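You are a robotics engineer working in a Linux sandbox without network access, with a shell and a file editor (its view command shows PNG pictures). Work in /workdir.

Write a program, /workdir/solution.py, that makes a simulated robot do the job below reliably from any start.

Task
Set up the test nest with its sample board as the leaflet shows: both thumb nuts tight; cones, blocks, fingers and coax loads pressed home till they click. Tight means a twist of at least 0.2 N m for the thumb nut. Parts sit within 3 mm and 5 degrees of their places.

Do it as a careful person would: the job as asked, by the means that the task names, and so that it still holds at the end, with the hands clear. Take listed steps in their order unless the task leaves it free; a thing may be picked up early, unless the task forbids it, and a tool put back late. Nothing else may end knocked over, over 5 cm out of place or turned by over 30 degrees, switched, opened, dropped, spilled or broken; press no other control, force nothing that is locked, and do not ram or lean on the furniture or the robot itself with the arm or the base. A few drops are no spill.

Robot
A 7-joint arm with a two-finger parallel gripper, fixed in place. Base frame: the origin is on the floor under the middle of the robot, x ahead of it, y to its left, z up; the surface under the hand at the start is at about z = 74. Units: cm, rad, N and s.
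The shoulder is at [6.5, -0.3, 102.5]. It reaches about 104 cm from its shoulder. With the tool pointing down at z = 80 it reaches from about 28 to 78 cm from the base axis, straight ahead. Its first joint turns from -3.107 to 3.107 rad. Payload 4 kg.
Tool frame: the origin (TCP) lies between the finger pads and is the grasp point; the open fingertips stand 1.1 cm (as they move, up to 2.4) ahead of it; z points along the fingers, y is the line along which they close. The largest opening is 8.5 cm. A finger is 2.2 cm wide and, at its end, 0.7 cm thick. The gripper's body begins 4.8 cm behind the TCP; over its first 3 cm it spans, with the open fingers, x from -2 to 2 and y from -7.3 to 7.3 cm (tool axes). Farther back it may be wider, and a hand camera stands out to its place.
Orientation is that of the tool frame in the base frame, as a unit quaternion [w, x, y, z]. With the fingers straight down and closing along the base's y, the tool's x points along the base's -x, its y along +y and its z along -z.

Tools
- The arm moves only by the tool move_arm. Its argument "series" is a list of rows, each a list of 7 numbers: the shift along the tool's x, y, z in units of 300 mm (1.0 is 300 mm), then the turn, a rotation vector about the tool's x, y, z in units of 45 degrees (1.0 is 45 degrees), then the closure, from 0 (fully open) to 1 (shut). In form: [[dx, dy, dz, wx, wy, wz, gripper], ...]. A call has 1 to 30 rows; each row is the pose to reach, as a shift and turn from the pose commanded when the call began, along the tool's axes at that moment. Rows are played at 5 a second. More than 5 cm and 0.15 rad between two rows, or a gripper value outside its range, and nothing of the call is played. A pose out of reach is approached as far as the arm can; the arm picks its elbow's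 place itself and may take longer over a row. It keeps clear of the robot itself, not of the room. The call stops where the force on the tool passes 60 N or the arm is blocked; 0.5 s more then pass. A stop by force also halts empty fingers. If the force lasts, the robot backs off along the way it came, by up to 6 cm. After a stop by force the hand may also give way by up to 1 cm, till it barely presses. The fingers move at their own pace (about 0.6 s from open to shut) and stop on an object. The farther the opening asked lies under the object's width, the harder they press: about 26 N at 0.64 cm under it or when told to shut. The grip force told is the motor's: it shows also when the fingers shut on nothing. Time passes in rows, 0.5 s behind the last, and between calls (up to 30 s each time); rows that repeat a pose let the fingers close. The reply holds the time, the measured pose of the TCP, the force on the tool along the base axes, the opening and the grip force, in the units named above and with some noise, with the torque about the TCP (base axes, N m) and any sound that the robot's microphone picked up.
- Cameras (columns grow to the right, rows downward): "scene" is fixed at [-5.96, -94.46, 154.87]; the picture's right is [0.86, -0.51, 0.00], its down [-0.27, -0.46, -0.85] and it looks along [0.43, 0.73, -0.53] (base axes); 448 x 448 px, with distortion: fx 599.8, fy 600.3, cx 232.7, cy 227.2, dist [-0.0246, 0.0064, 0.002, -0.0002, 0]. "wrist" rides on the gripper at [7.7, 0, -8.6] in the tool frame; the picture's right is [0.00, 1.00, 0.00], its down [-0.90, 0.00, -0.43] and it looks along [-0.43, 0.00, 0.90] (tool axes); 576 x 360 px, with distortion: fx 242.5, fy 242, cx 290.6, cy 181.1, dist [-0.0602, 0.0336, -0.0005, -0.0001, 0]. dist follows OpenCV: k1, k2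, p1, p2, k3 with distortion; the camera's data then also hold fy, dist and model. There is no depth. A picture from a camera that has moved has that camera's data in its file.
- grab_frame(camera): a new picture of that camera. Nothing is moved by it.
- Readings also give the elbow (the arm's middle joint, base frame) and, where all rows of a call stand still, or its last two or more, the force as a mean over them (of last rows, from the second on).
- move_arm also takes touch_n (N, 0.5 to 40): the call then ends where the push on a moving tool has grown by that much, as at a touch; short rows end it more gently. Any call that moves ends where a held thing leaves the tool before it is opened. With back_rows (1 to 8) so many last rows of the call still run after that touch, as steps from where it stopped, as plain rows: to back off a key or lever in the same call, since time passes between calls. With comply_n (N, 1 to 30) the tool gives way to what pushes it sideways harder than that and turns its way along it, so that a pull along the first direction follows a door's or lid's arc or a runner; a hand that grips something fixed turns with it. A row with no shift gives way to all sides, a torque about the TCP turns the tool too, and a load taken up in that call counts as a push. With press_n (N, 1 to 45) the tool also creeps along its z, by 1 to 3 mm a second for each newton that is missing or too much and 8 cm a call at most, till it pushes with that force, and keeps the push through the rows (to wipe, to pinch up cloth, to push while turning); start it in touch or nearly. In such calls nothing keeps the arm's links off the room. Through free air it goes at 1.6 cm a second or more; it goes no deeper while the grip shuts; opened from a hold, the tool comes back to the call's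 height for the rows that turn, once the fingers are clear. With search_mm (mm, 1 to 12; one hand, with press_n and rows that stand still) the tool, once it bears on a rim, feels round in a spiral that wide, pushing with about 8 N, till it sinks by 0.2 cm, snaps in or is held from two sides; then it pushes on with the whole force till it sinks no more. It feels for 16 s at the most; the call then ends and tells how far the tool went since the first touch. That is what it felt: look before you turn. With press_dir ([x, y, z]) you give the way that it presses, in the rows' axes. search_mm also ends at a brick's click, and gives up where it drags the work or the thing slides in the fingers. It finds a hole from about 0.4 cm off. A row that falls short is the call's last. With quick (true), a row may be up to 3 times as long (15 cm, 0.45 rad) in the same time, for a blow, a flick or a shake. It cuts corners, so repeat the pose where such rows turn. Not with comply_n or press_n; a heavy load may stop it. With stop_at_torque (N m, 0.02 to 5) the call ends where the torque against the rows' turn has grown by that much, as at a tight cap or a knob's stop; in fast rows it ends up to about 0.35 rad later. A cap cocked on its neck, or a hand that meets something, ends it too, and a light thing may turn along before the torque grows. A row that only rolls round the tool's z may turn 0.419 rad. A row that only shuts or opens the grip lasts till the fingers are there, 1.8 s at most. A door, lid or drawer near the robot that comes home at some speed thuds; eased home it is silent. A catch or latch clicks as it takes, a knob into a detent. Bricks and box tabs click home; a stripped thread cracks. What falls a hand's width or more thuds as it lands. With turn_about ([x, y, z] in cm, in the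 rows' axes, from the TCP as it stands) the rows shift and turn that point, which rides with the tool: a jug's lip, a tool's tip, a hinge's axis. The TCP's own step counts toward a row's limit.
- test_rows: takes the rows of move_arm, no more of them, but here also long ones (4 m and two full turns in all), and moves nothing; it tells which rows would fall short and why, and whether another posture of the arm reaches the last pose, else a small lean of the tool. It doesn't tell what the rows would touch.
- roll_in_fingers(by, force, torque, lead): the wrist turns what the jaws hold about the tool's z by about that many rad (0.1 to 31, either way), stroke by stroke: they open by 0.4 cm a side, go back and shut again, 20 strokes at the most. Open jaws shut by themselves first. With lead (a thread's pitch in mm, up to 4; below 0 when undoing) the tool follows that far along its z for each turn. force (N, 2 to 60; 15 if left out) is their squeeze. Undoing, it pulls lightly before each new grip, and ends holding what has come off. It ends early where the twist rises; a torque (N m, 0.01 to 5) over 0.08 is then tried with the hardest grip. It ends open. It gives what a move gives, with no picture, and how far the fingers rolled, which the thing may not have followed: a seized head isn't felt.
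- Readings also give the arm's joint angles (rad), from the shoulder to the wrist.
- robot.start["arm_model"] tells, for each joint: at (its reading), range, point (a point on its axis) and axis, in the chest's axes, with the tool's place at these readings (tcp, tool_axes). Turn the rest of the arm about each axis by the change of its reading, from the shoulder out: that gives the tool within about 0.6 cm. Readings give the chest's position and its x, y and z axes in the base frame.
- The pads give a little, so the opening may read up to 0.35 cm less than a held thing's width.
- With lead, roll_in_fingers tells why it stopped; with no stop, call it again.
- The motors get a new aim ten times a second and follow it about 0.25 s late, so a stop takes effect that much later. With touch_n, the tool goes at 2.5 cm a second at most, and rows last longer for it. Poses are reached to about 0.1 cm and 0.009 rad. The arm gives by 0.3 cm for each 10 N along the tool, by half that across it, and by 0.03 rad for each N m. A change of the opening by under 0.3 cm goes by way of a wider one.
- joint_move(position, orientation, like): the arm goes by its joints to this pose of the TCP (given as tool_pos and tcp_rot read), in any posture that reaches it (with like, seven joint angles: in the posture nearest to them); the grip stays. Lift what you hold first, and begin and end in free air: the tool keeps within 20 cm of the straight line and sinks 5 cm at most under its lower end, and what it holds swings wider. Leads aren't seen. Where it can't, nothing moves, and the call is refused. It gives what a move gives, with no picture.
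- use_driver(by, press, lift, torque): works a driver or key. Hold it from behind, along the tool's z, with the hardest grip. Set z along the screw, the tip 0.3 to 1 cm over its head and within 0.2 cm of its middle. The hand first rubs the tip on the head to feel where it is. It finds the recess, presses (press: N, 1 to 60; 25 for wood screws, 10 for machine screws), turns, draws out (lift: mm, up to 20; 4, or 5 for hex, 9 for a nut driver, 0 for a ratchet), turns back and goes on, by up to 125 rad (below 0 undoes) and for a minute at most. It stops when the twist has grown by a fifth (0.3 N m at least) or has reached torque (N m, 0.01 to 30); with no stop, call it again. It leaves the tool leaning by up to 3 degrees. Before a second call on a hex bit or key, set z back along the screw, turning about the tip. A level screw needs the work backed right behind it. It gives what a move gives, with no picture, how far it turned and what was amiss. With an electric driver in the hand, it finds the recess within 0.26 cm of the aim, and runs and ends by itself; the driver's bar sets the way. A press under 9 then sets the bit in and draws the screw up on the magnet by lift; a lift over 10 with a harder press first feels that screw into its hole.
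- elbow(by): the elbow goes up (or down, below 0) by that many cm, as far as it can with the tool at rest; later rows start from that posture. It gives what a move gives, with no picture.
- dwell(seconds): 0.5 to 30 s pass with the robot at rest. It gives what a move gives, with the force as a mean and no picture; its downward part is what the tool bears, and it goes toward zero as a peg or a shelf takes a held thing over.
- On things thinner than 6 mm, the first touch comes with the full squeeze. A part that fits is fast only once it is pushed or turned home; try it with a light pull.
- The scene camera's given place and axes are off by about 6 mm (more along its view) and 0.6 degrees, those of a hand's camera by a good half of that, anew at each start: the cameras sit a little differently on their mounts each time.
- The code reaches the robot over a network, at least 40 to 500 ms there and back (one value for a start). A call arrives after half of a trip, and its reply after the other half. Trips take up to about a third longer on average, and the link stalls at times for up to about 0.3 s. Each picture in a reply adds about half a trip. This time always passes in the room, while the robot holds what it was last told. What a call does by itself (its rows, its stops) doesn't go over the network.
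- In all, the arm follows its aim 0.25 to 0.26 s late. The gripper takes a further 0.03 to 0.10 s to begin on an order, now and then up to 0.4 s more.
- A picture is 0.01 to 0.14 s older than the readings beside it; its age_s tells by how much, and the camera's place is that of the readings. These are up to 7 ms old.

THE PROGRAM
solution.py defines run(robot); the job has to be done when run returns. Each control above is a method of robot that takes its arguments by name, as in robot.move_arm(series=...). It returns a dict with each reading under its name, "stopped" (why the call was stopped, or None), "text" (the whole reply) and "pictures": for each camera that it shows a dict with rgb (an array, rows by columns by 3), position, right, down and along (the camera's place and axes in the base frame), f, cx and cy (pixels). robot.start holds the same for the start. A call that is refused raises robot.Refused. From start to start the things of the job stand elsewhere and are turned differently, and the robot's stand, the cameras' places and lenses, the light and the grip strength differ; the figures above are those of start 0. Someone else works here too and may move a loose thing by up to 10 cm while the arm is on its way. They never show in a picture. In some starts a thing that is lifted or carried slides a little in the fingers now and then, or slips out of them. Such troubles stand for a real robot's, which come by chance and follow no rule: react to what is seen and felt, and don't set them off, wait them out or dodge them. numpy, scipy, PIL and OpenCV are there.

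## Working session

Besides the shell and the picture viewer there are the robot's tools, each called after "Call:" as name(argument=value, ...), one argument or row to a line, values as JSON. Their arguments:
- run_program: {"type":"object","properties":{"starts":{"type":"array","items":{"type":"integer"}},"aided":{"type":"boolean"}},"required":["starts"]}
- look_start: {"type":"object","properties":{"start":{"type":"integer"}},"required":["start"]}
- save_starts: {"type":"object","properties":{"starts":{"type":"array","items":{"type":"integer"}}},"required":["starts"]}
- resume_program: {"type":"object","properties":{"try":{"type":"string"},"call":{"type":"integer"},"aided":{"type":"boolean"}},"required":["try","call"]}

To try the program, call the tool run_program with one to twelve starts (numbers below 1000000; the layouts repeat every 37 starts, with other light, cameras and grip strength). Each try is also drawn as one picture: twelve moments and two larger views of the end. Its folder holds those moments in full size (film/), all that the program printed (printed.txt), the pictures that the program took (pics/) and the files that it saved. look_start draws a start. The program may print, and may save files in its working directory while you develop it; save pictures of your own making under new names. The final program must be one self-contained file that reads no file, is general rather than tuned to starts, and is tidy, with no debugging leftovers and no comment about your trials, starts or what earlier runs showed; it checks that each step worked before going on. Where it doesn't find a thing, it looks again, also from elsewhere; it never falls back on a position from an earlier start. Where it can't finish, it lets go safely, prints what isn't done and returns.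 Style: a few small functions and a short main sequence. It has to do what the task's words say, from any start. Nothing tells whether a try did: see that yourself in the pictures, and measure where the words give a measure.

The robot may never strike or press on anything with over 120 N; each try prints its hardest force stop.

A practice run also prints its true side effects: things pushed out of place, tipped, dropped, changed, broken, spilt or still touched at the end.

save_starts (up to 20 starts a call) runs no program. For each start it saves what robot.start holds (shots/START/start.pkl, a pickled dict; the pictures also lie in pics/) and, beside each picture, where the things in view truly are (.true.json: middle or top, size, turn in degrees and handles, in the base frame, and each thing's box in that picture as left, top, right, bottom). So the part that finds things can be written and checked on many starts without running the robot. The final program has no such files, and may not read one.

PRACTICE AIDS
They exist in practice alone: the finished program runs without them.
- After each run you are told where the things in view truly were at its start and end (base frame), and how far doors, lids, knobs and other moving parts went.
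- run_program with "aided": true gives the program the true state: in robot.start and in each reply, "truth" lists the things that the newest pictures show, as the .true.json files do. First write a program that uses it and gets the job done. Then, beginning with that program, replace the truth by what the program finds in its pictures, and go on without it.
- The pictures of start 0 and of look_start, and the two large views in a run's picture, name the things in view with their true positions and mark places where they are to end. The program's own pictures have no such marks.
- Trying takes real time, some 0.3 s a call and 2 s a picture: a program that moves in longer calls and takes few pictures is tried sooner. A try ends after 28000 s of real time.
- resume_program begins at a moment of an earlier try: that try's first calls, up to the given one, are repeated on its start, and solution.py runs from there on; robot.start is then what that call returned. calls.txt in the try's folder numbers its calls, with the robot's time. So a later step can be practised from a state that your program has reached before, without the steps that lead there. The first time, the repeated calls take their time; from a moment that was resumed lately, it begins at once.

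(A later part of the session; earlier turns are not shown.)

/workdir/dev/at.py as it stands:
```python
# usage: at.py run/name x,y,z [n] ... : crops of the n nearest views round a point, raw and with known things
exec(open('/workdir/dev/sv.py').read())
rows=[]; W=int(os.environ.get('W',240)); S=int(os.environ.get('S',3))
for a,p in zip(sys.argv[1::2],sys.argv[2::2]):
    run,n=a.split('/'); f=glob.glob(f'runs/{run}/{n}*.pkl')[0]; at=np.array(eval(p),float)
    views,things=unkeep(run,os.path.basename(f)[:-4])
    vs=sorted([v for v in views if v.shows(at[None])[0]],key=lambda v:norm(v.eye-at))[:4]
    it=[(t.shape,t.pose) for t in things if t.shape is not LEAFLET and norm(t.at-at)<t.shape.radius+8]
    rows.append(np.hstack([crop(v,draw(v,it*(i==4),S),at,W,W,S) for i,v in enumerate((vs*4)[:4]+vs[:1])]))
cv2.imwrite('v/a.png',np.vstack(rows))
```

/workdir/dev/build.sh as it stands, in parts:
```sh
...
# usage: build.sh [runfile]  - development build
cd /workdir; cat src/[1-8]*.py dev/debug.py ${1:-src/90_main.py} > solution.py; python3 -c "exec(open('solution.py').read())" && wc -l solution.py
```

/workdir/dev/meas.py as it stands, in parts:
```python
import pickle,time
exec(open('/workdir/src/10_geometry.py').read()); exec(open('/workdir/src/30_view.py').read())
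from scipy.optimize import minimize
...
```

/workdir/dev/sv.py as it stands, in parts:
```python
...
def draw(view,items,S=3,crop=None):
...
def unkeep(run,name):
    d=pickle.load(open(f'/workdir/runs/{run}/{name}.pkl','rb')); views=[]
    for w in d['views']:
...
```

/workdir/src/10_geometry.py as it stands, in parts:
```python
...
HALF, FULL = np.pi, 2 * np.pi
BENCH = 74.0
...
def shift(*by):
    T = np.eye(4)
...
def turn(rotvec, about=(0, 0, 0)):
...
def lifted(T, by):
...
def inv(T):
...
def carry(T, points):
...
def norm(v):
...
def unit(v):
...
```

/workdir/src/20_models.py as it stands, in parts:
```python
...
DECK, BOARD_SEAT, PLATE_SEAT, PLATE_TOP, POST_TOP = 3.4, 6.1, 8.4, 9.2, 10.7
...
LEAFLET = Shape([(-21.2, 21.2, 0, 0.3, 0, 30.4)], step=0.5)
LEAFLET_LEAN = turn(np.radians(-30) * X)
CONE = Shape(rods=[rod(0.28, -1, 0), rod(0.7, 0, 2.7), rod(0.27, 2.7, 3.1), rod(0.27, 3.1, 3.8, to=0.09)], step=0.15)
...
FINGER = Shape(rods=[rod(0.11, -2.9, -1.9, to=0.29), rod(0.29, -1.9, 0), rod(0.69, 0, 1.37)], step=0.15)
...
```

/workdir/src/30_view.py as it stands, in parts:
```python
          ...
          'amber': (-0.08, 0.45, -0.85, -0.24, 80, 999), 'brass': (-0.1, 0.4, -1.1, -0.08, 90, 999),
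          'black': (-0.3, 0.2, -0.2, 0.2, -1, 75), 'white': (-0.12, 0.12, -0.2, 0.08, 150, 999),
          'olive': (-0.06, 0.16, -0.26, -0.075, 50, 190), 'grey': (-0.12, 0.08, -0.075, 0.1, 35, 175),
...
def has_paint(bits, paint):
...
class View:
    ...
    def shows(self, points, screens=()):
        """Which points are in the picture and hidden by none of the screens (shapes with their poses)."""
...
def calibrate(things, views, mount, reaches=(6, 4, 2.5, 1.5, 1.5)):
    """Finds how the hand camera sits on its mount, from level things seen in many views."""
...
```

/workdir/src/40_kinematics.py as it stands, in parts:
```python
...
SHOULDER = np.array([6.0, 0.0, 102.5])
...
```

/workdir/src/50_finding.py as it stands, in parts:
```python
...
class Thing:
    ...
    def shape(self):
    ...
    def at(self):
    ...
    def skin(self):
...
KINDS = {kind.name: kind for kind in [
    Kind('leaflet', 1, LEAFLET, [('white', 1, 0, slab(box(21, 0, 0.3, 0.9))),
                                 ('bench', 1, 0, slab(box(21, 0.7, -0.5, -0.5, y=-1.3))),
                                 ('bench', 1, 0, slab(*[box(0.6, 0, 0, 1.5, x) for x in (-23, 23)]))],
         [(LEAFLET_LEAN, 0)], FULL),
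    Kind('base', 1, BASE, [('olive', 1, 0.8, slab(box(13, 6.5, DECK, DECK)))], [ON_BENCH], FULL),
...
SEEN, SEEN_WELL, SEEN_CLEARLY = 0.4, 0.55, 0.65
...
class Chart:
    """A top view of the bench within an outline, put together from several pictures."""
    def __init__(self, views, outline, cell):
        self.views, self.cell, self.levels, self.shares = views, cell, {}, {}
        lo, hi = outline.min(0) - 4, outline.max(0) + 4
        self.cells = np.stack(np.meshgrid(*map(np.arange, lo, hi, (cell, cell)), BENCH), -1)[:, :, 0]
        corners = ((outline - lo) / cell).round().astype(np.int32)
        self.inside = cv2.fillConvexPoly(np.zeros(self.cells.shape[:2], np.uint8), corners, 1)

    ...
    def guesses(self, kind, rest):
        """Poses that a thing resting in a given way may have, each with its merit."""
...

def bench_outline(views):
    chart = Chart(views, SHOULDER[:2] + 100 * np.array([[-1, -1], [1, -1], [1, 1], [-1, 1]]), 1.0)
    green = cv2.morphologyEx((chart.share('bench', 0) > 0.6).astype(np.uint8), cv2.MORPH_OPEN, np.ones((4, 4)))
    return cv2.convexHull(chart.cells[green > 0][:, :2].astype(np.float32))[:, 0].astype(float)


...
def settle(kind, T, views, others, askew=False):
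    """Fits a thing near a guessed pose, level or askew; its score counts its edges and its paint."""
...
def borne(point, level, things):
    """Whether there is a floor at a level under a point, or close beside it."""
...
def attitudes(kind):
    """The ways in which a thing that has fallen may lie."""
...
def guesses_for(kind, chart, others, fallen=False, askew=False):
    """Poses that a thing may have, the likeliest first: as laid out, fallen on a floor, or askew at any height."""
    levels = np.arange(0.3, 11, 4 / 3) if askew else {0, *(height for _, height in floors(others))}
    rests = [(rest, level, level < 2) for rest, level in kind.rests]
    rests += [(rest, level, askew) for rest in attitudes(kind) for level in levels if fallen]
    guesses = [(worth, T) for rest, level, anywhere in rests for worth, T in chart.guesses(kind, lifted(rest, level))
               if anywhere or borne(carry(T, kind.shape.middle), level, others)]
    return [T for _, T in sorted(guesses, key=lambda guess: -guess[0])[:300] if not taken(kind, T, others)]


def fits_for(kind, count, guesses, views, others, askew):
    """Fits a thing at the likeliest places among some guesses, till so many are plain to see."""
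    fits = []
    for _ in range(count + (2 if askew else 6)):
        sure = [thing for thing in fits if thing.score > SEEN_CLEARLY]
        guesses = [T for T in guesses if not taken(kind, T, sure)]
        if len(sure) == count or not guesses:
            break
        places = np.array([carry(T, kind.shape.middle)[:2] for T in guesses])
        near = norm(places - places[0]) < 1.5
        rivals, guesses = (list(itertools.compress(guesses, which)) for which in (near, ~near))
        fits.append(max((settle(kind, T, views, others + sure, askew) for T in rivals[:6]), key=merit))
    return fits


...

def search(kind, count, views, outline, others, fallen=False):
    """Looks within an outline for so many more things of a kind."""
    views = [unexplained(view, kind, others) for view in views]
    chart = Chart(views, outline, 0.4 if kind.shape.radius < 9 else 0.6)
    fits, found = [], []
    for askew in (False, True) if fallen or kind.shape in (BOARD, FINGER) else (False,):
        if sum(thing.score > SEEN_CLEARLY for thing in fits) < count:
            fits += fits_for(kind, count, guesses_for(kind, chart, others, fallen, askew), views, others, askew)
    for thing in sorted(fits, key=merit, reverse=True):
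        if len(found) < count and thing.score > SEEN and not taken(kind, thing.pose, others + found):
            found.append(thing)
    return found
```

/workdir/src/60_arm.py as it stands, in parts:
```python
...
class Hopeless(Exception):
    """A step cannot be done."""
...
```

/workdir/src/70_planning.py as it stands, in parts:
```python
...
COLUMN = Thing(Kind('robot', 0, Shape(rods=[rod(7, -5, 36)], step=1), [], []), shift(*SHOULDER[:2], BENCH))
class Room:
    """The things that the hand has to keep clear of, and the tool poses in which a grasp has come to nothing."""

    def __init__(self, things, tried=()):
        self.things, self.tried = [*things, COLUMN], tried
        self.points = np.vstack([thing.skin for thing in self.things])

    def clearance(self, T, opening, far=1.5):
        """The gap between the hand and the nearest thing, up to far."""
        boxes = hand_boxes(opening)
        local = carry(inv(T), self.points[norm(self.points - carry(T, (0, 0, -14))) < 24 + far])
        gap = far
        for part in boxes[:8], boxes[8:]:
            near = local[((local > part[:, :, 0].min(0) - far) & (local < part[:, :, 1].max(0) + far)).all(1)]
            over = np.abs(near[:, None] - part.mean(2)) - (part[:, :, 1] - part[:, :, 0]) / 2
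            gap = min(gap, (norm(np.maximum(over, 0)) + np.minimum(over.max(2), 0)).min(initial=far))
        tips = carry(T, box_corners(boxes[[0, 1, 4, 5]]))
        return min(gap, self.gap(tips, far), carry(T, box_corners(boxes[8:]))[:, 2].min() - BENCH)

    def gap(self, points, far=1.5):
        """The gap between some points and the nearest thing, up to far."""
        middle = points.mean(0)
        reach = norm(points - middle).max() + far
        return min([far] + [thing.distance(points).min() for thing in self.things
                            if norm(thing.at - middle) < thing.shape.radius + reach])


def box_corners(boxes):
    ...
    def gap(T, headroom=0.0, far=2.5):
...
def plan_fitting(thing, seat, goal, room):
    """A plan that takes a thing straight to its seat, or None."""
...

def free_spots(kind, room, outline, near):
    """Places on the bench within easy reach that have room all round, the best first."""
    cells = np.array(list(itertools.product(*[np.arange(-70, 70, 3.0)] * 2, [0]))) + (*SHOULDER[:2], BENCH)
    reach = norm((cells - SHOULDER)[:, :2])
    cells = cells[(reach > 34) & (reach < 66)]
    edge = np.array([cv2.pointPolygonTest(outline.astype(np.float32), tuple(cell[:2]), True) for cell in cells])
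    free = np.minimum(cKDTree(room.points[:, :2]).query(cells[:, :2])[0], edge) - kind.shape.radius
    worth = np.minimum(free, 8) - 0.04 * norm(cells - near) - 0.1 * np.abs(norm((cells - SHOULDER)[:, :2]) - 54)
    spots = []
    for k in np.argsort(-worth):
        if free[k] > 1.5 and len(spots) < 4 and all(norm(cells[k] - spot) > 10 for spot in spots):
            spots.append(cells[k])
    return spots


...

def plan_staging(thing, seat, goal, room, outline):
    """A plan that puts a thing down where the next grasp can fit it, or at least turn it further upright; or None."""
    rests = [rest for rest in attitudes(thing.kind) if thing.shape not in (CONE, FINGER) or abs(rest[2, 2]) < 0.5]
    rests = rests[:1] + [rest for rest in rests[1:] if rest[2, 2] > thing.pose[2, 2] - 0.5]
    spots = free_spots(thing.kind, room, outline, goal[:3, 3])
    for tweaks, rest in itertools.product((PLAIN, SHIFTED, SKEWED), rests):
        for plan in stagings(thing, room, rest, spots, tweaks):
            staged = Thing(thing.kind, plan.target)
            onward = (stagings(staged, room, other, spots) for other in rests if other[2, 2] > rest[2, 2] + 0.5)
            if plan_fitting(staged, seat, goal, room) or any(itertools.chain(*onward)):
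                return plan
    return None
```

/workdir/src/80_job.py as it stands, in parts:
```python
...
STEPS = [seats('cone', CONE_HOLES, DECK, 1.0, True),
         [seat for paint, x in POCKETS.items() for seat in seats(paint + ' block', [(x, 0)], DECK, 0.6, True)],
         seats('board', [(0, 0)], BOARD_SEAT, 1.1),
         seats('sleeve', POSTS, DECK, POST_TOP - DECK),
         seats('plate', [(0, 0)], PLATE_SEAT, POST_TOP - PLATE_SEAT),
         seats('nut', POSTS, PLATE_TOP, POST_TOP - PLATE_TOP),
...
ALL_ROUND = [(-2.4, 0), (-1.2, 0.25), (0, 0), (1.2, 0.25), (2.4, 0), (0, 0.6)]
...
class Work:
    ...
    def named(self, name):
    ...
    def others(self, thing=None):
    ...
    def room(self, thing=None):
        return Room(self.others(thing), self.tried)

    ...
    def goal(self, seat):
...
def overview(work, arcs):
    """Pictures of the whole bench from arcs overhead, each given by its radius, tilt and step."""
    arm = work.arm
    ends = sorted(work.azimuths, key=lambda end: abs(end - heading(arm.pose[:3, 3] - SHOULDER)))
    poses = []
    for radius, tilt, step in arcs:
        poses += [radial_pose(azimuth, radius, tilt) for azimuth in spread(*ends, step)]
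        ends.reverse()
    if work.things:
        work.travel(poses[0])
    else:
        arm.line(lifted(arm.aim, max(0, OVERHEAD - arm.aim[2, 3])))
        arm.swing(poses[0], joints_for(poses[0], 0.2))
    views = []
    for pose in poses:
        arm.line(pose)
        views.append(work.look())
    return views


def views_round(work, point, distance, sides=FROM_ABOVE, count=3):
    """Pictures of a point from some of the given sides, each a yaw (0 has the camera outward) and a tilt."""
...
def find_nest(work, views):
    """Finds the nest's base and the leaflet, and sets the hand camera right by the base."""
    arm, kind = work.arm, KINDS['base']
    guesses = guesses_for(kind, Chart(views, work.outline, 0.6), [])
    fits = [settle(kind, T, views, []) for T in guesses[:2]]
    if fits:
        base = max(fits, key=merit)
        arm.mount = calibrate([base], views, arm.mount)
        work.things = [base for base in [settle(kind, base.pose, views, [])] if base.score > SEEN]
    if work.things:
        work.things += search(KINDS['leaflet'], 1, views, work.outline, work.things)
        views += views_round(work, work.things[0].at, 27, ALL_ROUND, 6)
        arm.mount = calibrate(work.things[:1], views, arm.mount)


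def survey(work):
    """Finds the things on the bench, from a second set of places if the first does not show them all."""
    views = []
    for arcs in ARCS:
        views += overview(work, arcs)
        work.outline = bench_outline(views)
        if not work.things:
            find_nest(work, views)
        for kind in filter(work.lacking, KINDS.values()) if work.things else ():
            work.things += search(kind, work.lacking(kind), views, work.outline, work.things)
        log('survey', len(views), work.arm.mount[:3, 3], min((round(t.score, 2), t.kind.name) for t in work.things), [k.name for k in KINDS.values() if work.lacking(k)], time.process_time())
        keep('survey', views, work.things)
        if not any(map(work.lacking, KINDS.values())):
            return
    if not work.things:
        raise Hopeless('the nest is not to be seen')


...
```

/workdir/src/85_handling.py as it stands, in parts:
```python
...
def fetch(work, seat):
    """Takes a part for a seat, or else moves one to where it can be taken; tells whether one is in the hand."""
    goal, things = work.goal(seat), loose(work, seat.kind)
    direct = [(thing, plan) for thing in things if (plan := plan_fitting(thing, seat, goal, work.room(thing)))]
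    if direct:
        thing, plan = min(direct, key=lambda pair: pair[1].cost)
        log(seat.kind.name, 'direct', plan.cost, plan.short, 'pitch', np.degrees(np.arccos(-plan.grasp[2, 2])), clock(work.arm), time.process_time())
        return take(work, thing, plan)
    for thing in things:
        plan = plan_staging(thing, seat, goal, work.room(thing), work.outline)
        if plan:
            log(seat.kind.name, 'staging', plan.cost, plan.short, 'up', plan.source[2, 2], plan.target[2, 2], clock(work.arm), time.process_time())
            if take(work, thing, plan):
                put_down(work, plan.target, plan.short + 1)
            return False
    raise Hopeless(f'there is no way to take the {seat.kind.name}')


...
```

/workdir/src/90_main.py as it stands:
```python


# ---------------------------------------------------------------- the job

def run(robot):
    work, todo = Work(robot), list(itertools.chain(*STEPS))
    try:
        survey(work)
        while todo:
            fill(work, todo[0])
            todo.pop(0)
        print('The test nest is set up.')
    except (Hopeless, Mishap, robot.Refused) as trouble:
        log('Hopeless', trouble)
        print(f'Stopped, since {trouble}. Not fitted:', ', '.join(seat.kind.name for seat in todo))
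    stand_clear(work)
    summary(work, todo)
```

```bash
cd /workdir && cp -r src dev/src_021 && python3 - <<'E'
import re
def sub(f,a,b,n=1):
    s=open(f).read(); assert s.count(a)>=1,(f,a); assert n==0 or s.count(a)==n,(f,a,s.count(a)); open(f,'w').write(s.replace(a,b))
f='src/50_finding.py'
sub(f,"self.views, self.cell, self.levels, self.shares = views, cell, {}, {}","self.views, self.outline, self.cell, self.levels, self.shares = views, outline, cell, {}, {}")
sub(f,"""    return cv2.convexHull(chart.cells[green > 0][:, :2].astype(np.float32))[:, 0].astype(float)
""","""    return cv2.boxPoints(cv2.minAreaRect(chart.cells[green > 0][:, :2].astype(np.float32)))


def within(outline, point):
    \"\"\"How far a point lies within an outline; below 0 outside it.\"\"\"
    return cv2.pointPolygonTest(outline, tuple(map(float, point[:2])), True)
""")
sub(f,"def bench_outline(views):\n","def bench_outline(views):\n    \"\"\"The four corners of the bench.\"\"\"\n")
sub(f,"""               if anywhere or borne(carry(T, kind.shape.middle), level, others)]
""","""               if within(chart.outline, at := carry(T, kind.shape.middle)) > 0 and (anywhere or borne(at, level, others))]
""")
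sub(f,"for _ in range(count + (2 if askew else 6)):","for _ in range(count + (3 if askew else 14)):")
sub('src/30_view.py',"'black': (-0.3, 0.2, -0.2, 0.2, -1, 75)","'black': (-0.5, 0.2, -0.3, 0.2, -1, 75)")
f='src/70_planning.py'
sub(f,'''    """The things that the hand has to keep clear of, and the tool poses in which a grasp has come to nothing."""

    def __init__(self, things, tried=()):
        self.things, self.tried = [*things, COLUMN], tried
        self.points = np.vstack([thing.skin for thing in self.things])
''','''    """The things that the hand has to keep clear of, and the tool poses in which a grasp has come to nothing.

    Walls stand just beyond the bench's far side and its left end.
    """

    def __init__(self, things, outline, tried=()):
        self.things, self.outline, self.tried = [*things, COLUMN], outline, tried
        self.points = np.vstack([thing.skin for thing in self.things])
        middles = (outline + np.roll(outline, 1, 0)) / 2
        outward = unit(middles - outline.mean(0))
        far = outward[np.argmin(((middles - SHOULDER[:2]) * outward).sum(1))] * -1
        self.walls = np.array([far, (-far[1], far[0])]).T
        self.wall_places = (outline @ self.walls).max(0) + 1.5
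''')
sub(f,'''        tips = carry(T, box_corners(boxes[[0, 1, 4, 5]]))
        return min(gap, self.gap(tips, far), carry(T, box_corners(boxes[8:]))[:, 2].min() - BENCH)
''','''        tips, body = carry(T, box_corners(boxes[[0, 1, 4, 5]])), carry(T, box_corners(boxes[8:]))
        return min(gap, self.gap(tips, far), body[:, 2].min() - BENCH, (self.wall_places - body[:, :2] @ self.walls).min())
''')
sub(f,"def free_spots(kind, room, outline, near):","def free_spots(kind, room, near):")
sub(f,"edge = np.array([cv2.pointPolygonTest(outline.astype(np.float32), tuple(cell[:2]), True) for cell in cells])","edge = [within(room.outline, cell) for cell in cells]")
sub(f,"def plan_staging(thing, seat, goal, room, outline):","def plan_staging(thing, seat, goal, room):")
sub(f,"free_spots(thing.kind, room, outline, goal[:3, 3])","free_spots(thing.kind, room, goal[:3, 3])")
sub('src/80_job.py',"Room(self.others(thing), self.tried)","Room(self.others(thing), self.outline, self.tried)")
sub('src/85_handling.py',"work.room(thing), work.outline)","work.room(thing))")
E
cat > dev/t26.py <<'E'
exec(open('/workdir/dev/sv.py').read())
for run in sys.argv[1:]:
    views,things=unkeep(run,'001_survey'); o=bench_outline(views); r=Room(things,o)
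    print(run,r.walls.T.ravel(),r.wall_places,[(t.at,round(t.score,2)) for t in search(KINDS['leaflet'],1,views,o,things[:1])])
E
python3 dev/t26.py 021_start32 020_start21 021_start30 020_start20 021_start35; python3 dev/t22.py 021_start32/055:sleeve 021_start32/058:sleeve 021_start31/049:sleeve 021_start31/052:sleeve 021_start27/057:sleeve 021_start27/058:sleeve
```

```text
021_start32 [ 1. -0.  0.  1.] [101.5  86.5] [(array([81.16, 36.33, 87.09]), 0.49)]
020_start21 [ 1. -0.  0.  1.] [106.5  76.5] [(array([84.43, 18.78, 87.09]), 0.49)]
021_start30 [ 0.71 -0.71  0.71  0.71] [95.55 67.26] [(array([ 46.37, -40.09,  87.09]), 0.48)]
020_start20 [ 1. -0.  0.  1.] [101.5  76.5] [(array([81.85,  2.06, 87.09]), 0.44)]
021_start35 [ 1. -0.  0.  1.] [100.5  66.5] [(array([81.47,  1.83, 87.09]), 0.67)]
021_start32/055 sleeve 3 old (array([53.27, -5.44, 75.09]), np.float64(-0.0)) new [(0.64, array([52.98, -5.45, 75.09]), -0.0, False)] 11 s ', [])
021_start32/058 sleeve 24 old None new [(0.77, array([ 61.55, -23.58,  76.5 ]), 1.0, False)] 8 s ', [])
021_start31/049 sleeve 3 old (array([ 44.44, -19.03,  75.09]), np.float64(0.0)) new [(0.78, array([42.02, 14.3 , 76.5 ]), 1.0, False)] 6 s ', [])
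021_start31/052 sleeve 25 old (array([ 44.42, -18.73,  75.09]), np.float64(-0.0)) new [(0.7, array([42.03, 14.25, 76.5 ]), 1.0, False)] 14 s ', [])
021_start27/057 sleeve 3 old (array([ 49.42, -27.37,  75.39]), np.float64(-0.0)) new [(0.42, array([ 51.5 , -23.06,  75.39]), -0.0, False)] 11 s ', [])
021_start27/058 sleeve 6 old (array([ 49.37, -16.74,  75.09]), np.float64(-0.0)) new [(0.79, array([ 55.03, -40.85,  75.09]), -0.0, False)] 7 s ', [])
```

```bash
cd /workdir && cat > dev/t26.py <<'E'
exec(open('/workdir/dev/sv.py').read())
kind=KINDS['leaflet']
for d in sorted(glob.glob('runs/0[12][019]_start*'),key=lambda d:int(d.split('start')[-1]))[int(sys.argv[1])::2]:
    if not os.path.exists(d+'/001_survey.pkl'): continue
    views,things=unkeep(d[5:],'001_survey'); o=bench_outline(views); old=[t for t in things if t.kind is kind][0]
    views=views[:-6]; ch=Chart(views,o,0.6)
    g=sorted([(w,T) for w,T in ch.guesses(kind,LEAFLET_LEAN) if within(o,carry(T,LEAFLET.middle))>0],key=lambda g:-g[0])[:5]
    s=''
    for w,T in g:
        t=settle(kind,T,views,things[:1]); face=carry(t.pose,LEAFLET.skin[::7]); 
        p=[(has_paint(v.at(v.paints,face),'bench')[v.shows(face)]) for v in views]
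        s+=' | %.2f %.2f d%4.1f b%.2f'%(w,t.score,norm(t.at-old.at),np.concatenate(p).mean())
    print(d[5:].ljust(11),s,flush=True)
E
(python3 dev/t26.py 0 > v/o0.txt &  python3 dev/t26.py 1 > v/o1.txt; wait); cat v/o0.txt v/o1.txt
```

```text
019_start2   | 0.80 0.15 d14.4 b0.83 | 0.79 0.14 d16.9 b0.77 | 0.79 0.16 d13.4 b0.85 | 0.74 0.15 d14.9 b0.79 | 0.74 0.63 d18.8 b0.36
019_start3   | 0.72 0.03 d15.0 b0.86 | 0.70 0.02 d66.8 b0.65 | 0.70 0.04 d58.7 b0.86 | 0.70 0.03 d58.3 b0.86 | 0.70 0.02 d57.8 b0.88
019_start5   | 0.78 0.09 d14.8 b0.78 | 0.72 0.19 d17.2 b0.55 | 0.72 0.21 d17.7 b0.47 | 0.72 0.22 d18.2 b0.40 | 0.72 0.38 d19.1 b0.31
019_start7   | 0.78 0.01 d28.9 b0.91 | 0.75 0.13 d14.0 b0.87 | 0.75 0.03 d18.4 b0.92 | 0.73 0.01 d30.1 b0.87 | 0.70 0.06 d22.3 b0.41
019_start9   | 0.79 0.16 d14.1 b0.91 | 0.77 0.09 d16.1 b0.88 | 0.70 0.00 d20.4 b0.90 | 0.70 0.10 d42.0 b0.77 | 0.70 0.06 d31.6 b0.85
019_start11  | 0.80 0.04 d29.3 b0.83 | 0.79 0.27 d14.1 b0.75 | 0.79 0.21 d13.3 b0.77 | 0.78 0.46 d19.4 b0.38 | 0.71 0.23 d25.8 b0.44
019_start12  | 0.76 0.18 d13.7 b0.78 | 0.75 0.23 d16.5 b0.71 | 0.75 0.30 d18.3 b0.49 | 0.75 0.31 d18.4 b0.48 | 0.75 0.19 d17.3 b0.59
020_start13  | 0.93 0.37 d 4.5 b0.01 | 0.78 0.30 d 5.9 b0.16 | 0.75 0.22 d14.7 b0.20 | 0.75 0.24 d14.2 b0.18 | 0.75 0.24 d14.1 b0.18
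020_start14  | 0.95 0.61 d 0.2 b0.02 | 0.80 0.45 d 4.8 b0.10 | 0.80 0.45 d 4.7 b0.10 | 0.80 0.43 d 6.2 b0.12 | 0.80 0.43 d 6.6 b0.13
020_start16  | 0.92 0.46 d 0.2 b0.00 | 0.80 0.28 d 2.9 b0.04 | 0.80 0.28 d 3.8 b0.08 | 0.80 0.24 d13.3 b0.22 | 0.79 0.23 d 8.2 b0.14
020_start18  | 0.91 0.51 d 0.1 b0.03 | 0.80 0.29 d 5.9 b0.09 | 0.77 0.31 d11.0 b0.19 | 0.77 0.22 d17.9 b0.28 | 0.75 0.23 d18.6 b0.37
020_start20  | 0.93 0.54 d 0.6 b0.03 | 0.79 0.26 d 6.5 b0.11 | 0.78 0.33 d 4.4 b0.10 | 0.78 0.30 d 5.2 b0.11 | 0.78 0.28 d12.8 b0.21
020_start22  | 0.93 0.47 d 0.1 b0.02 | 0.79 0.30 d 6.5 b0.12 | 0.78 0.40 d 3.8 b0.08 | 0.77 0.29 d10.8 b0.18 | 0.76 0.37 d 7.3 b0.14
020_start24  | 0.90 0.51 d 0.3 b0.04 | 0.81 0.36 d 5.6 b0.11 | 0.79 0.32 d 5.6 b0.15 | 0.78 0.36 d 9.4 b0.18 | 0.77 0.27 d12.4 b0.28
021_start26  | 0.96 0.56 d 0.4 b0.01 | 0.80 0.39 d 4.2 b0.10 | 0.80 0.39 d 4.7 b0.10 | 0.80 0.38 d 4.9 b0.09 | 0.80 0.39 d 6.1 b0.12
021_start28  | 0.93 0.49 d 0.1 b0.05 | 0.83 0.40 d 3.3 b0.08 | 0.81 0.35 d10.8 b0.23 | 0.77 0.33 d15.4 b0.32 | 0.76 0.23 d 9.6 b0.16
021_start30  | 0.92 0.51 d 0.5 b0.01 | 0.76 0.25 d19.9 b0.40 | 0.70 0.07 d30.9 b0.48 | 0.70 0.17 d27.9 b0.39 | 0.68 0.02 d56.7 b0.67
021_start32  | 0.94 0.44 d76.5 b0.01 | 0.80 0.38 d67.3 b0.13 | 0.77 0.28 d81.8 b0.16 | 0.77 0.19 d91.4 b0.38 | 0.71 0.04 d17.7 b0.03
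021_start34  | 0.94 0.62 d 0.2 b0.02 | 0.76 0.34 d20.5 b0.33 | 0.74 0.31 d15.9 b0.32 | 0.74 0.25 d25.8 b0.42 | 0.70 0.21 d20.3 b0.09
021_start36  | 0.92 0.50 d 0.1 b0.02 | 0.83 0.29 d 6.0 b0.11 | 0.79 0.30 d 4.2 b0.08 | 0.79 0.23 d12.8 b0.23 | 0.77 0.31 d15.8 b0.28
019_start1   | 0.76 0.18 d16.7 b0.81 | 0.71 0.52 d18.4 b0.35 | 0.71 0.00 d29.1 b0.90 | 0.71 0.12 d15.1 b0.76 | 0.69 0.00 d28.5 b0.93
019_start4   | 0.75 0.10 d18.5 b0.41 | 0.75 0.14 d29.5 b0.69 | 0.73 0.38 d18.5 b0.57 | 0.73 0.11 d28.5 b0.84 | 0.72 0.06 d18.3 b0.48
019_start6   | 0.72 0.69 d78.4 b0.00 | 0.69 0.06 d67.3 b0.59 | 0.69 0.01 d59.3 b0.91 | 0.69 0.00 d57.7 b0.89 | 0.69 0.00 d57.1 b0.90
019_start8   | 0.77 0.33 d19.2 b0.45 | 0.77 0.23 d17.0 b0.61 | 0.77 0.28 d17.6 b0.55 | 0.75 0.19 d13.2 b0.82 | 0.73 0.00 d29.5 b0.95
019_start10  | 0.76 0.09 d16.1 b0.81 | 0.76 0.16 d13.8 b0.86 | 0.71 0.05 d66.7 b0.71 | 0.69 0.16 d58.4 b0.74 | 0.69 0.02 d59.6 b0.61
020_start15  | 0.99 0.55 d 0.0 b0.04 | 0.80 0.37 d 6.3 b0.14 | 0.80 0.31 d11.9 b0.19 | 0.79 0.31 d 8.7 b0.14 | 0.76 0.23 d16.5 b0.31
020_start17  | 0.92 0.60 d 0.4 b0.04 | 0.79 0.41 d 9.1 b0.19 | 0.78 0.38 d10.0 b0.16 | 0.77 0.25 d13.8 b0.24 | 0.75 0.32 d20.5 b0.36
020_start19  | 0.98 0.55 d 0.3 b0.01 | 0.80 0.37 d12.7 b0.19 | 0.78 0.30 d15.3 b0.33 | 0.75 0.31 d21.5 b0.43 | 0.72 0.18 d26.9 b0.54
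020_start21  | 0.90 0.47 d76.1 b0.01 | 0.83 0.36 d79.9 b0.10 | 0.78 0.31 d64.6 b0.21 | 0.75 0.22 d90.2 b0.32 | 0.74 0.18 d95.0 b0.43
020_start23  | 0.95 0.48 d 0.1 b0.03 | 0.79 0.37 d 3.8 b0.07 | 0.78 0.25 d 4.0 b0.06 | 0.77 0.27 d 8.2 b0.14 | 0.76 0.24 d12.6 b0.21
021_start25  | 0.96 0.59 d 0.0 b0.01 | 0.80 0.43 d10.5 b0.21 | 0.79 0.43 d 4.2 b0.07 | 0.79 0.40 d 9.4 b0.15 | 0.78 0.37 d14.1 b0.28
021_start27  | 0.93 0.55 d 0.1 b0.02 | 0.80 0.38 d 7.0 b0.10 | 0.79 0.23 d 6.5 b0.15 | 0.79 0.41 d11.1 b0.16 | 0.79 0.42 d11.1 b0.26
021_start29  | 0.98 0.57 d 0.1 b0.02 | 0.81 0.42 d 6.9 b0.15 | 0.79 0.42 d 4.8 b0.09 | 0.78 0.36 d14.5 b0.30 | 0.78 0.34 d12.3 b0.18
021_start31  | 0.90 0.47 d 0.1 b0.01 | 0.82 0.30 d 3.3 b0.05 | 0.80 0.32 d 4.2 b0.08 | 0.79 0.30 d10.2 b0.17 | 0.77 0.31 d15.2 b0.26
021_start33  | 0.89 0.59 d 0.3 b0.01 | 0.78 0.49 d 8.7 b0.14 | 0.76 0.40 d11.3 b0.24 | 0.76 0.35 d14.1 b0.31 | 0.76 0.36 d15.4 b0.33
021_start35  | 0.94 0.56 d 0.6 b0.03 | 0.79 0.32 d 5.7 b0.10 | 0.78 0.30 d 7.0 b0.15 | 0.78 0.29 d 6.8 b0.14 | 0.78 0.29 d 5.7 b0.13
```

```bash
cd /workdir && cat > dev/ed.py <<'E'
def sub(f,a,b,n=1):
    f={'1':'src/10_geometry.py','2':'src/20_models.py','3':'src/30_view.py','4':'src/40_kinematics.py','5':'src/50_finding.py','6':'src/60_arm.py','7':'src/70_planning.py','8':'src/80_job.py','85':'src/85_handling.py','9':'src/90_main.py'}.get(f,f)
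    s=open(f).read(); assert s.count(a)>=1,(f,a); assert n==0 or s.count(a)==n,(f,a,s.count(a)); open(f,'w').write(s.replace(a,b))
E
python3 - <<'E'
exec(open('dev/ed.py').read())
sub('5','''def fits_for(kind, count, guesses, views, others, askew):
    """Fits a thing at the likeliest places among some guesses, till so many are plain to see."""
    fits = []
    for _ in range(count + (3 if askew else 14)):''','''def fits_for(kind, count, guesses, views, others, askew, spare):
    """Fits a thing at the likeliest places among some guesses, till so many are plain to see."""
    fits = []
    for _ in range(count + spare):''')
sub('5','''            fits += fits_for(kind, count, guesses_for(kind, chart, others, fallen, askew), views, others, askew)
''','''            guesses, spare = guesses_for(kind, chart, others, fallen, askew), 3 if askew else 6 + 8 * fallen * kind.small
            fits += fits_for(kind, count, guesses, views, others, askew, spare)
''')
sub('5','''def search(kind, count''','''def likeliest(kind, count, views, outline):
    """The best fit from the first few guesses for a large thing that stands on the bench."""
    guesses = guesses_for(kind, Chart(views, outline, 0.6), [])[:count]
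    if not guesses:
        raise Hopeless(f'the {kind.name} is not to be seen')
    return max((settle(kind, T, views, []) for T in guesses), key=merit)


def search(kind, count''')
E
cat > dev/t26.py <<'E'
exec(open('/workdir/dev/sv.py').read())
kind=KINDS['leaflet']; ims=[]
for run in sys.argv[1:]:
    views,things=unkeep(run,'001_survey'); o=bench_outline(views); old=[t for t in things if t.kind is kind][0]
    t=likeliest(kind,1,views,o); t2=likeliest(kind,1,views[:-6],o); print(run,t.at,t.score,t2.at,t2.score,old.at)
    for v in sorted(views,key=lambda v:-v.shows(t.skin).mean())[:2]: ims.append(cv2.resize(draw(v,[(LEAFLET,t2.pose),(LEAFLET,old.pose)],2),None,fx=.5,fy=.5,interpolation=cv2.INTER_AREA))
cv2.imwrite('v/a.png',np.hstack(ims[:2]))
E
python3 dev/t26.py 020_start13 021_start30
```

```text
020_start13 [85.46  1.63 87.09] 0.3956552253209874 [85.29  1.85 87.09] 0.37463492409267096 [85.49  6.32 87.09]
021_start30 [ 46.37 -40.09  87.09] 0.47503432402672047 [ 58.78 -48.56  87.09] 0.510648262766963 [ 58.45 -48.88  87.09]
```

View /workdir/v/a.png

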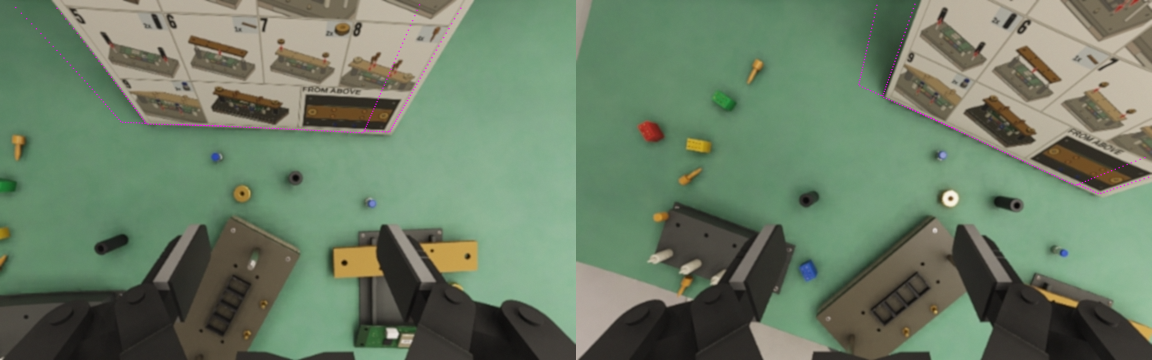

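```bash
cd /workdir && python3 - <<'E'
exec(open('dev/ed.py').read())
sub('5','''    """The best fit from the first few guesses for a large thing that stands on the bench."""
    guesses = guesses_for(kind, Chart(views, outline, 0.6), [])[:count]
    if not guesses:
        raise Hopeless(f'the {kind.name} is not to be seen')
    return max((settle(kind, T, views, []) for T in guesses), key=merit)
''','''    """The best fit, if any, from the first few guesses for a large thing that stands on the bench."""
    guesses = guesses_for(kind, Chart(views, outline, 0.6), [])[:count]
    return sorted((settle(kind, T, views, []) for T in guesses), key=merit)[-1:]
''')
s=open('src/80_job.py').read(); a=s.index("    arm, kind = work.arm, KINDS['base']"); b=s.index("def survey(")
s=s[:a]+'''    arm = work.arm
    for guess in likeliest(KINDS['base'], 2, views, work.outline):
        arm.mount = calibrate([guess], views, arm.mount)
        base = settle(guess.kind, guess.pose, views, [])
        if base.score > SEEN:
            work.things = [base, *likeliest(KINDS['leaflet'], 1, views, work.outline)]
            views += views_round(work, base.at, 27, ALL_ROUND, 6)
            arm.mount = calibrate([base], views, arm.mount)


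'''+s[b:]
open('src/80_job.py','w').write(s)
E
grep -n "" runs/020_start13/log.txt | sed -n '/DROP blue/,+42p' | cut -c1-420 | grep -v "^[0-9]*:  \[" ; python3 dev/at.py 020_start13/035 49.2,8.7,78.7 020_start13/036 49.2,8.7,78.7 
```

```text
98:DROP blue block [49.2   8.77 82.73] 7 11
99:MISHAP dropped t=373.6 [49.03  8.87 82.78] 5.98
101:  seek blue block 3 [(np.float64(0.718304191686758), array([49.38,  8.67, 78.8 ]), np.float64(0.9118952471122311), True)] 147.82 ('TRUE', [([44.9, 11.3, 78.7], 0), ([47.0, 10.0, 78.7], 0), ([49.5, 8.7, 79.0], 28), ([69.0, 48.5, 75.3], 0)])
103:  seek blue block 6 [(np.float64(0.673643850012344), array([49.27,  8.75, 79.13]), np.float64(-0.6528133574320278), True)] 184.81 ('TRUE', [([44.9, 11.3, 78.7], 0), ([47.0, 10.0, 78.7], 0), ([49.5, 8.7, 79.0], 28), ([69.0, 48.5, 75.3], 0)])
105:blue block staging 1.43 0.00 up -0.65 0.00 t=449.8 186.94
106:  see blue block 3 0.58 [ 0.06 -0.01 -0.04] 3.38
108:  see blue block 1 0.56 [-0.03  0.05 -0.  ] 0.12
110:  gripped 2.82 2.80 [0.   0.02 0.  ] [ 0.1 -1.1 -0.3]
111:  hold 0.80 1.25 [ 0.1  -0.   -0.18] [-0.   -1.52  0.01] 2.82
113:  put [0.07 0.02 0.47] [-0.8  0.2  3.6]
114:blue block staging 3.33 0.00 up 0.00 1.00 t=523.8 189.69
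115:  see blue block 1 0.63 [-0.12  0.29  0.  ] 0.03
117:  see blue block 1 0.46 [-0.08  0.   -0.  ] 0.51
119:  gripped 2.79 2.80 [ 0.    0.07 -0.  ] [ 0.8  0.3 -0.2]
120:  hold 0.70 2.13 [-0.3   0.    0.36] [-0.01 -2.77  0.01] 2.79
122:  put [ 0.02 -0.01  0.  ] [-0.4  0.1  4. ]
123:blue block direct 1.15 0.00 pitch 0.00 t=552.5 191.07
124:  see blue block 1 0.64 [ 0.09 -0.18 -0.  ] 0.25
126:  see blue block 1 0.67 [-0.05  0.06  0.  ] 0.63
128:  gripped 2.79 2.80 [-0.   -0.01  0.  ] [-0.2  0.1 -0.5]
129:  hold 0.68 1.93 [ 0.1   0.02 -0.09] [ 0.    3.31 -0.04] 2.79
131:  see base 1 0.60 [-0.02  0.01  0.  ] 0.03
133:  bear [0.02 0.01 0.7 ] [-1.2 -0.1  4.7] 2.79 []
134:  search [-0.02 -0.09  0.67] [ 0.2 -1.7  9.5] 2.79 ['the tool went since the first touch: [-0.05, -0.08, -0.03]']
135:MISHAP the blue block did not go in t=588.8 [49.15  8.7  81.27] 2.79
137:  hold 0.64 1.63 [ 0.09  0.01 -0.09] [-0.02  2.99  0.02] 2.79
139:  see base 1 0.67 [-0.   -0.02  0.  ] 0.08
```

View /workdir/v/a.png

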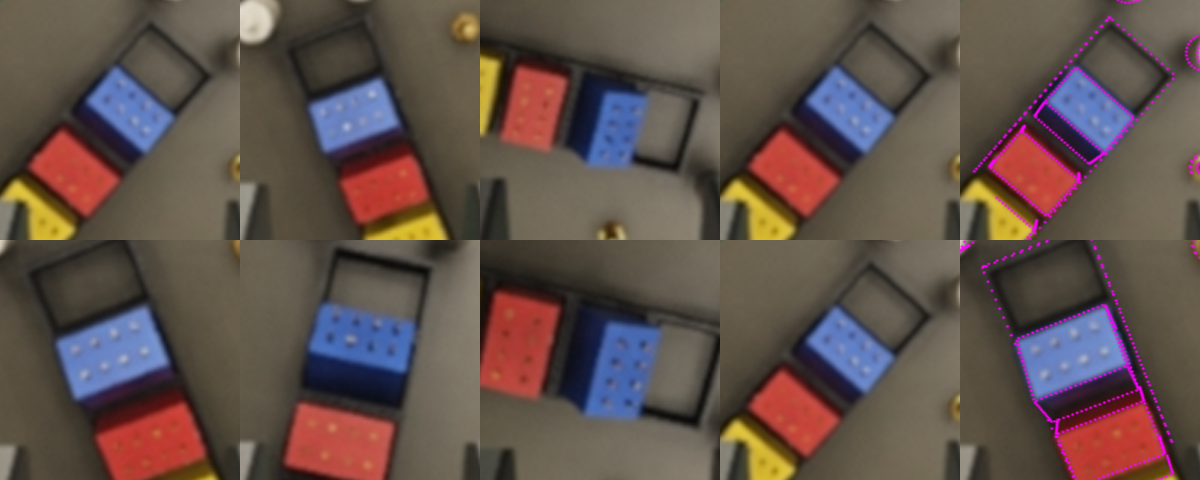

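```bash
cd /workdir && for k in 22 23 19 20 18; do echo == $k; tac runs/020_start$k/log.txt | sed '/^DROP/q' | tac | grep -v "^  \[" | sed -E "s/np.float64\(([-0-9.]{4})[^)]*\)/\1/g; s/array//g; s/the commanded pose.*one//" | cut -c1-260 | head -22; ls runs/020_start$k/*seek* | tail -2; done
```

```text
== 22
DROP green block [41.92 -2.6  89.22] 12 16
MISHAP dropped t=635.5 [37.76 -4.11 82.72] 5.97
  seek green block 3 [(0.7137335503364728, ([42.57, -0.44, 78.3 ]), -3.2, False)] 156.13 ('TRUE', [([45.3, -4.7, 78.7], 0), ([42.8, -4.4, 78.7], 0), ([40.3, -4.1, 78.7], 0), ([42.8, -0.4, 78.3], 90)])
  seek green block 6 [(0.6875463741215118, ([42.57, -0.39, 78.3 ]), -1.2, False)] 168.18 ('TRUE', [([45.3, -4.7, 78.7], 0), ([42.8, -4.4, 78.7], 0), ([40.3, -4.1, 78.7], 0), ([42.8, -0.4, 78.3], 90)])
Hopeless there is no way to take the green block
runs/020_start22/052_seek.pkl
runs/020_start22/053_seek.pkl
== 23
DROP green block [44.86  0.71 88.43] 10 14
MISHAP dropped t=1076.7 [46.53  0.41 89.79] 5.97
  seek green block 3 [(0.81, ([43.76,  0.54, 78.93]), -0.0, True)] 276.79 ('TRUE', [([46.5, 8.7, 78.7], 0), ([46.5, 6.2, 78.7], 0), ([46.5, 3.7, 78.8], 0), ([43.7, 0.8, 78.8], 90)])
  seek green block 6 [(0.75, ([43.74,  0.53, 78.92]), 0.00, True)] 325.67 ('TRUE', [([46.5, 8.7, 78.7], 0), ([46.5, 6.2, 78.7], 0), ([46.5, 3.7, 78.8], 0), ([43.7, 0.8, 78.8], 90)])
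Hopeless there is no way to take the green block
runs/020_start23/075_seek.pkl
runs/020_start23/076_seek.pkl
== 19
DROP sleeve [53.32  9.84 96.02] 14 18
MISHAP dropped t=1488.7 [46.32  0.79 94.99] 5.99
  seek sleeve 3 [(0.4916195528133075, ([ 49.35, -18.68,  75.39]), -1.2, False)] 451.69 ('TRUE', [([49.3, 12.6, 75.0], 90), ([58.3, 36.1, 76.5], 0)])
  seek sleeve 6 [(0.5713620018896346, ([ 49.33, -18.94,  75.09]), -3.5, False)] 467.76 ('TRUE', [([49.3, 12.6, 75.0], 90), ([58.3, 36.1, 76.5], 0)])
sleeve direct 0.60 0.00 pitch 0.00 t=1558.3 469.73
  see sleeve 1 0.79 [-0.02 -0.12 -0.  ] 0.00
  see sleeve 1 0.78 [-0.03 -0.06 -0.  ] 0.00
  gripped 2.15 2.18 [ 0.   -0.01  0.  ] [-0.6  0.2  0. ]
  hold 0.69 2.80 [0.11 0.01 0.05] [ 0.05 -0.02 -0.  ] 2.04
  see base 1 0.69 [-0.07 -0.04  0.  ] 0.01
  bear [ 0.02 -0.04  5.85] [-0.8  1.1  4.5] 2.04 []
  search [-0.12 -0.01  0.1 ] [-0.2  0.5  0.9] 2.04 ['the tool went since the first touch: [-0.14, 0.03, -5.76]', 'stopped in row 8: it sank and bears again, or is held from two sides; the commanded pose is now the measured o']
  see sleeve 1 0.68 [-0.03 -0.03 -0.  ] 0.00
Hopeless there is no way to take the sleeve
runs/020_start19/088_seek.pkl
runs/020_start19/089_seek.pkl
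== 20
DROP nut [54.36 13.94 92.03] 6 10
MISHAP dropped t=1179.4 [55.89 17.24 88.68] 5.95
  seek nut 3 [(0.7145977542270331, ([50.72, 12.21, 78.15]), -1.0, False)] 332.58 ('TRUE', [([67.9, 8.8, 74.7], 0), ([50.7, 12.2, 78.1], 180)])
  seek nut 6 [(0.69, ([50.68, 12.26, 77.61]), 0.99, True)] 389.00 ('TRUE', [([67.9, 8.8, 74.7], 0), ([50.7, 12.2, 78.1], 180)])
Hopeless there is no way to take the nut
runs/020_start20/078_seek.pkl
runs/020_start20/079_seek.pkl
== 18
DROP plate [54.03 -1.28 90.86] 12 16
MISHAP dropped t=578.9 [53.99 -1.37 87.96] 5.99
  seek plate 3 [(0.92, ([53.37, -5.49, 79.51]), 0.71, True)] 145.32 ('TRUE', [([53.4, -5.5, 79.4], 44)])
  seek plate 6 [(0.92, ([53.37, -5.49, 79.51]), 0.71, True)] 187.46 ('TRUE', [([53.4, -5.5, 79.4], 44)])
Hopeless there is no way to take the plate
runs/020_start18/056_seek.pkl
runs/020_start18/057_seek.pkl
```

```bash
cd /workdir && S=2 W=230 python3 dev/at.py 020_start22/053 42.6,-0.4,78.3 020_start23/076 43.7,0.6,78.8 020_start20/079 50.7,12.2,78 020_start18/057 53.4,-5.5,79.4 020_start19/089 49.3,12.6,75
```

```text
(no output)
```

View /workdir/v/a.png

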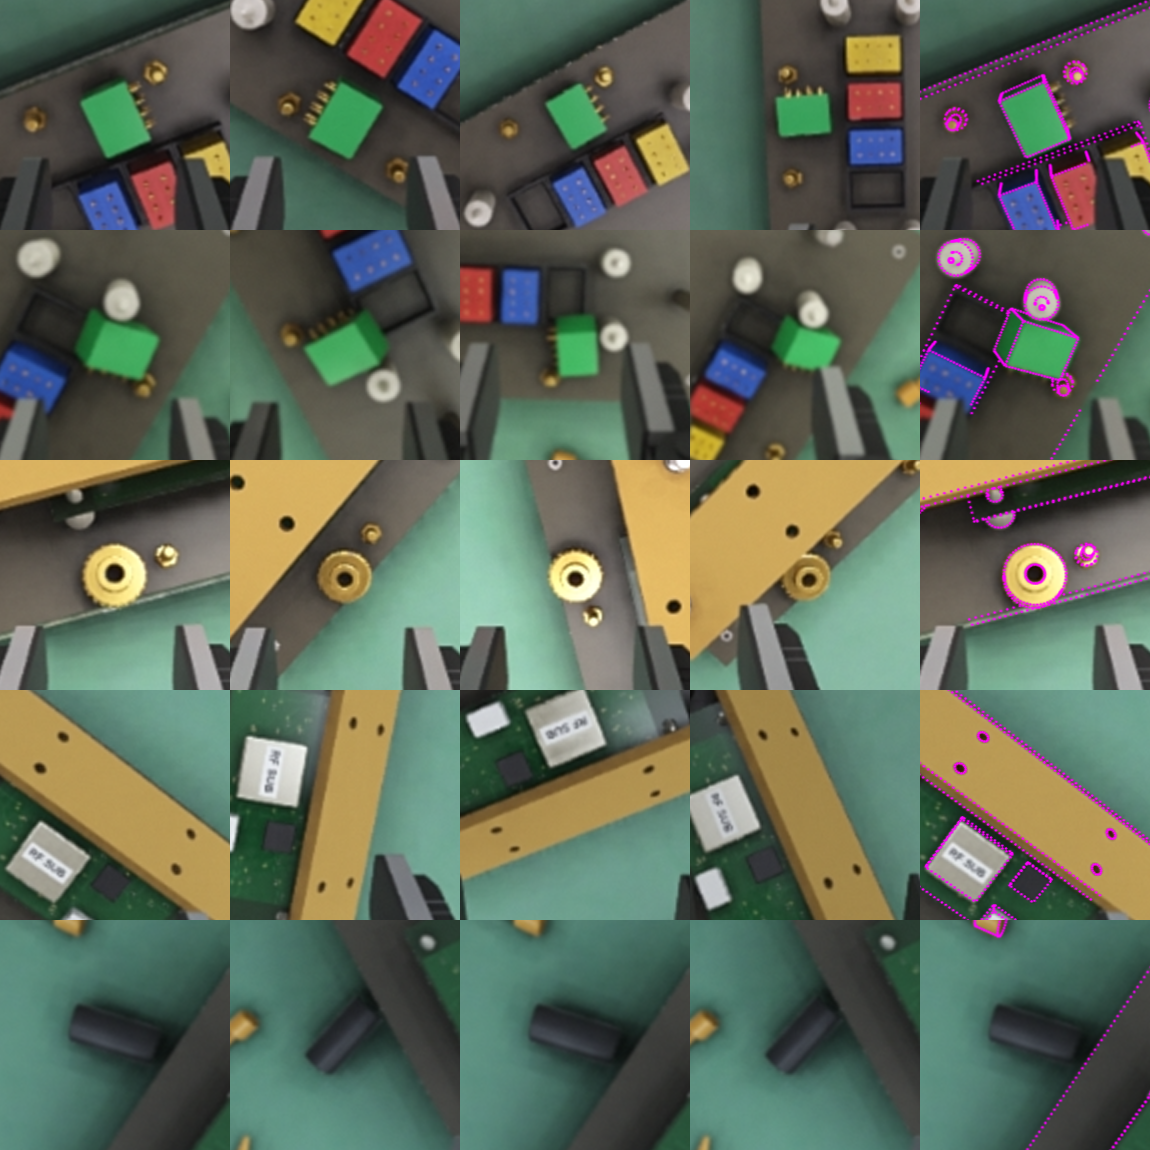

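```bash
cd /workdir && cat > dev/t27.py <<'E'
# planner on parts fallen on or near the nest: t27.py seed N kinds...
exec(open('/workdir/dev/sv.py').read())
rng=np.random.default_rng(int(sys.argv[1])); N=int(sys.argv[2]); ORDER=list(itertools.chain(*STEPS))
OUT={}
def scene(name):
    run=f'021_start{rng.integers(25,37)}'
    if run not in OUT: v,t=unkeep(run,'001_survey'); OUT[run]=bench_outline(v),t
    outline,things=OUT[run]; things=[replace(t) for t in things if within(outline,t.at)>0]
    k=rng.choice([i for i,s in enumerate(ORDER) if s.kind.name.endswith(name)]); named=lambda n:next(t for t in things if t.kind.name==n)
    for s in ORDER[:k+1]:
        t=next(t for t in things if t.kind is s.kind and not t.done); t.pose=named(s.host).pose@s.pose; t.done=True; t.askew=False
    goal=t.pose; things.remove(t); base=named('base'); kind=s.kind; room=Room(things,outline)
    while True:
        rests=attitudes(kind)
        if kind.shape in (CONE,FINGER): rests=rests[1:2]
        rest=rests[rng.integers(len(rests))]; rest=shift(*-carry(rest,kind.shape.middle)[:2],0)@rest
        m=kind.shape.radius+1.5; x,y=rng.uniform(-13-m,13+m),rng.uniform(-6.5-m,6.5+m); on=abs(x)<13 and abs(y)<6.5
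        T=base.pose@shift(x,y,DECK*on)@turn(rng.uniform(0,FULL)*Z)@rest
        free=lambda T:room.gap(carry(lifted(T,0.1),kind.shape.skin))>0.02 and not (on and (np.abs(carry(inv(base.pose)@T,kind.shape.middle)[:2])>(12.8,6.3)).any())
        if not free(T) or (on and abs(y)<2.9 and abs(x)<7.5 and k>8): continue
        if rng.uniform()<.5:
            d=turn(rng.uniform(0,FULL)*Z)[:3,0]*.1
            for _ in range(30):
                if free(shift(d)@T): T=shift(d)@T
        return run,Thing(kind,T),s,goal,room,base
if __name__=='__main__':
  for name in sys.argv[3:]:
    res=[]; t0=time.time()
    for i in range(N):
        run,thing,seat,goal,room,base=scene(name)
        r='d' if plan_fitting(thing,seat,goal,room) else 's' if plan_staging(thing,seat,goal,room) else '-'
        res.append(r)
        if r=='-': pickle.dump((run,thing.kind.name,thing.pose,ORDER.index(seat),goal,[(t.kind.name,t.pose,t.done) for t in room.things[:-1]],room.outline),open(f'dev/cases/{name}_{sys.argv[1]}_{i}.pkl','wb')); print('   ',name,i,carry(inv(base.pose),thing.at).round(1),(inv(base.pose)@thing.pose)[:3,2].round(1),flush=True)
    print(name,''.join(res),round((time.time()-t0)/N),'s',flush=True)
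E
mkdir -p dev/cases; (timeout 560 python3 dev/t27.py 1 14 cone block sleeve > v/o0.txt 2>&1 & timeout 560 python3 dev/t27.py 2 14 nut finger load > v/o1.txt 2>&1; wait); cat v/o0.txt v/o1.txt
```

```text
cone ssssssssssssss 15 s
Traceback (most recent call last):
  File "/workdir/dev/t27.py", line 30, in <module>
    run,thing,seat,goal,room,base=scene(name)
                                  ~~~~~^^^^^^
  File "/workdir/dev/t27.py", line 11, in scene
    t=next(t for t in things if t.kind is s.kind and not t.done); t.pose=named(s.host).pose@s.pose; t.done=True; t.askew=False
StopIteration
    nut 2 [-5.8  8.1  1.4] [-1.   0.2  0. ]
Traceback (most recent call last):
  File "/workdir/dev/t27.py", line 30, in <module>
    run,thing,seat,goal,room,base=scene(name)
                                  ~~~~~^^^^^^
  File "/workdir/dev/t27.py", line 11, in scene
    t=next(t for t in things if t.kind is s.kind and not t.done); t.pose=named(s.host).pose@s.pose; t.done=True; t.askew=False
StopIteration
```

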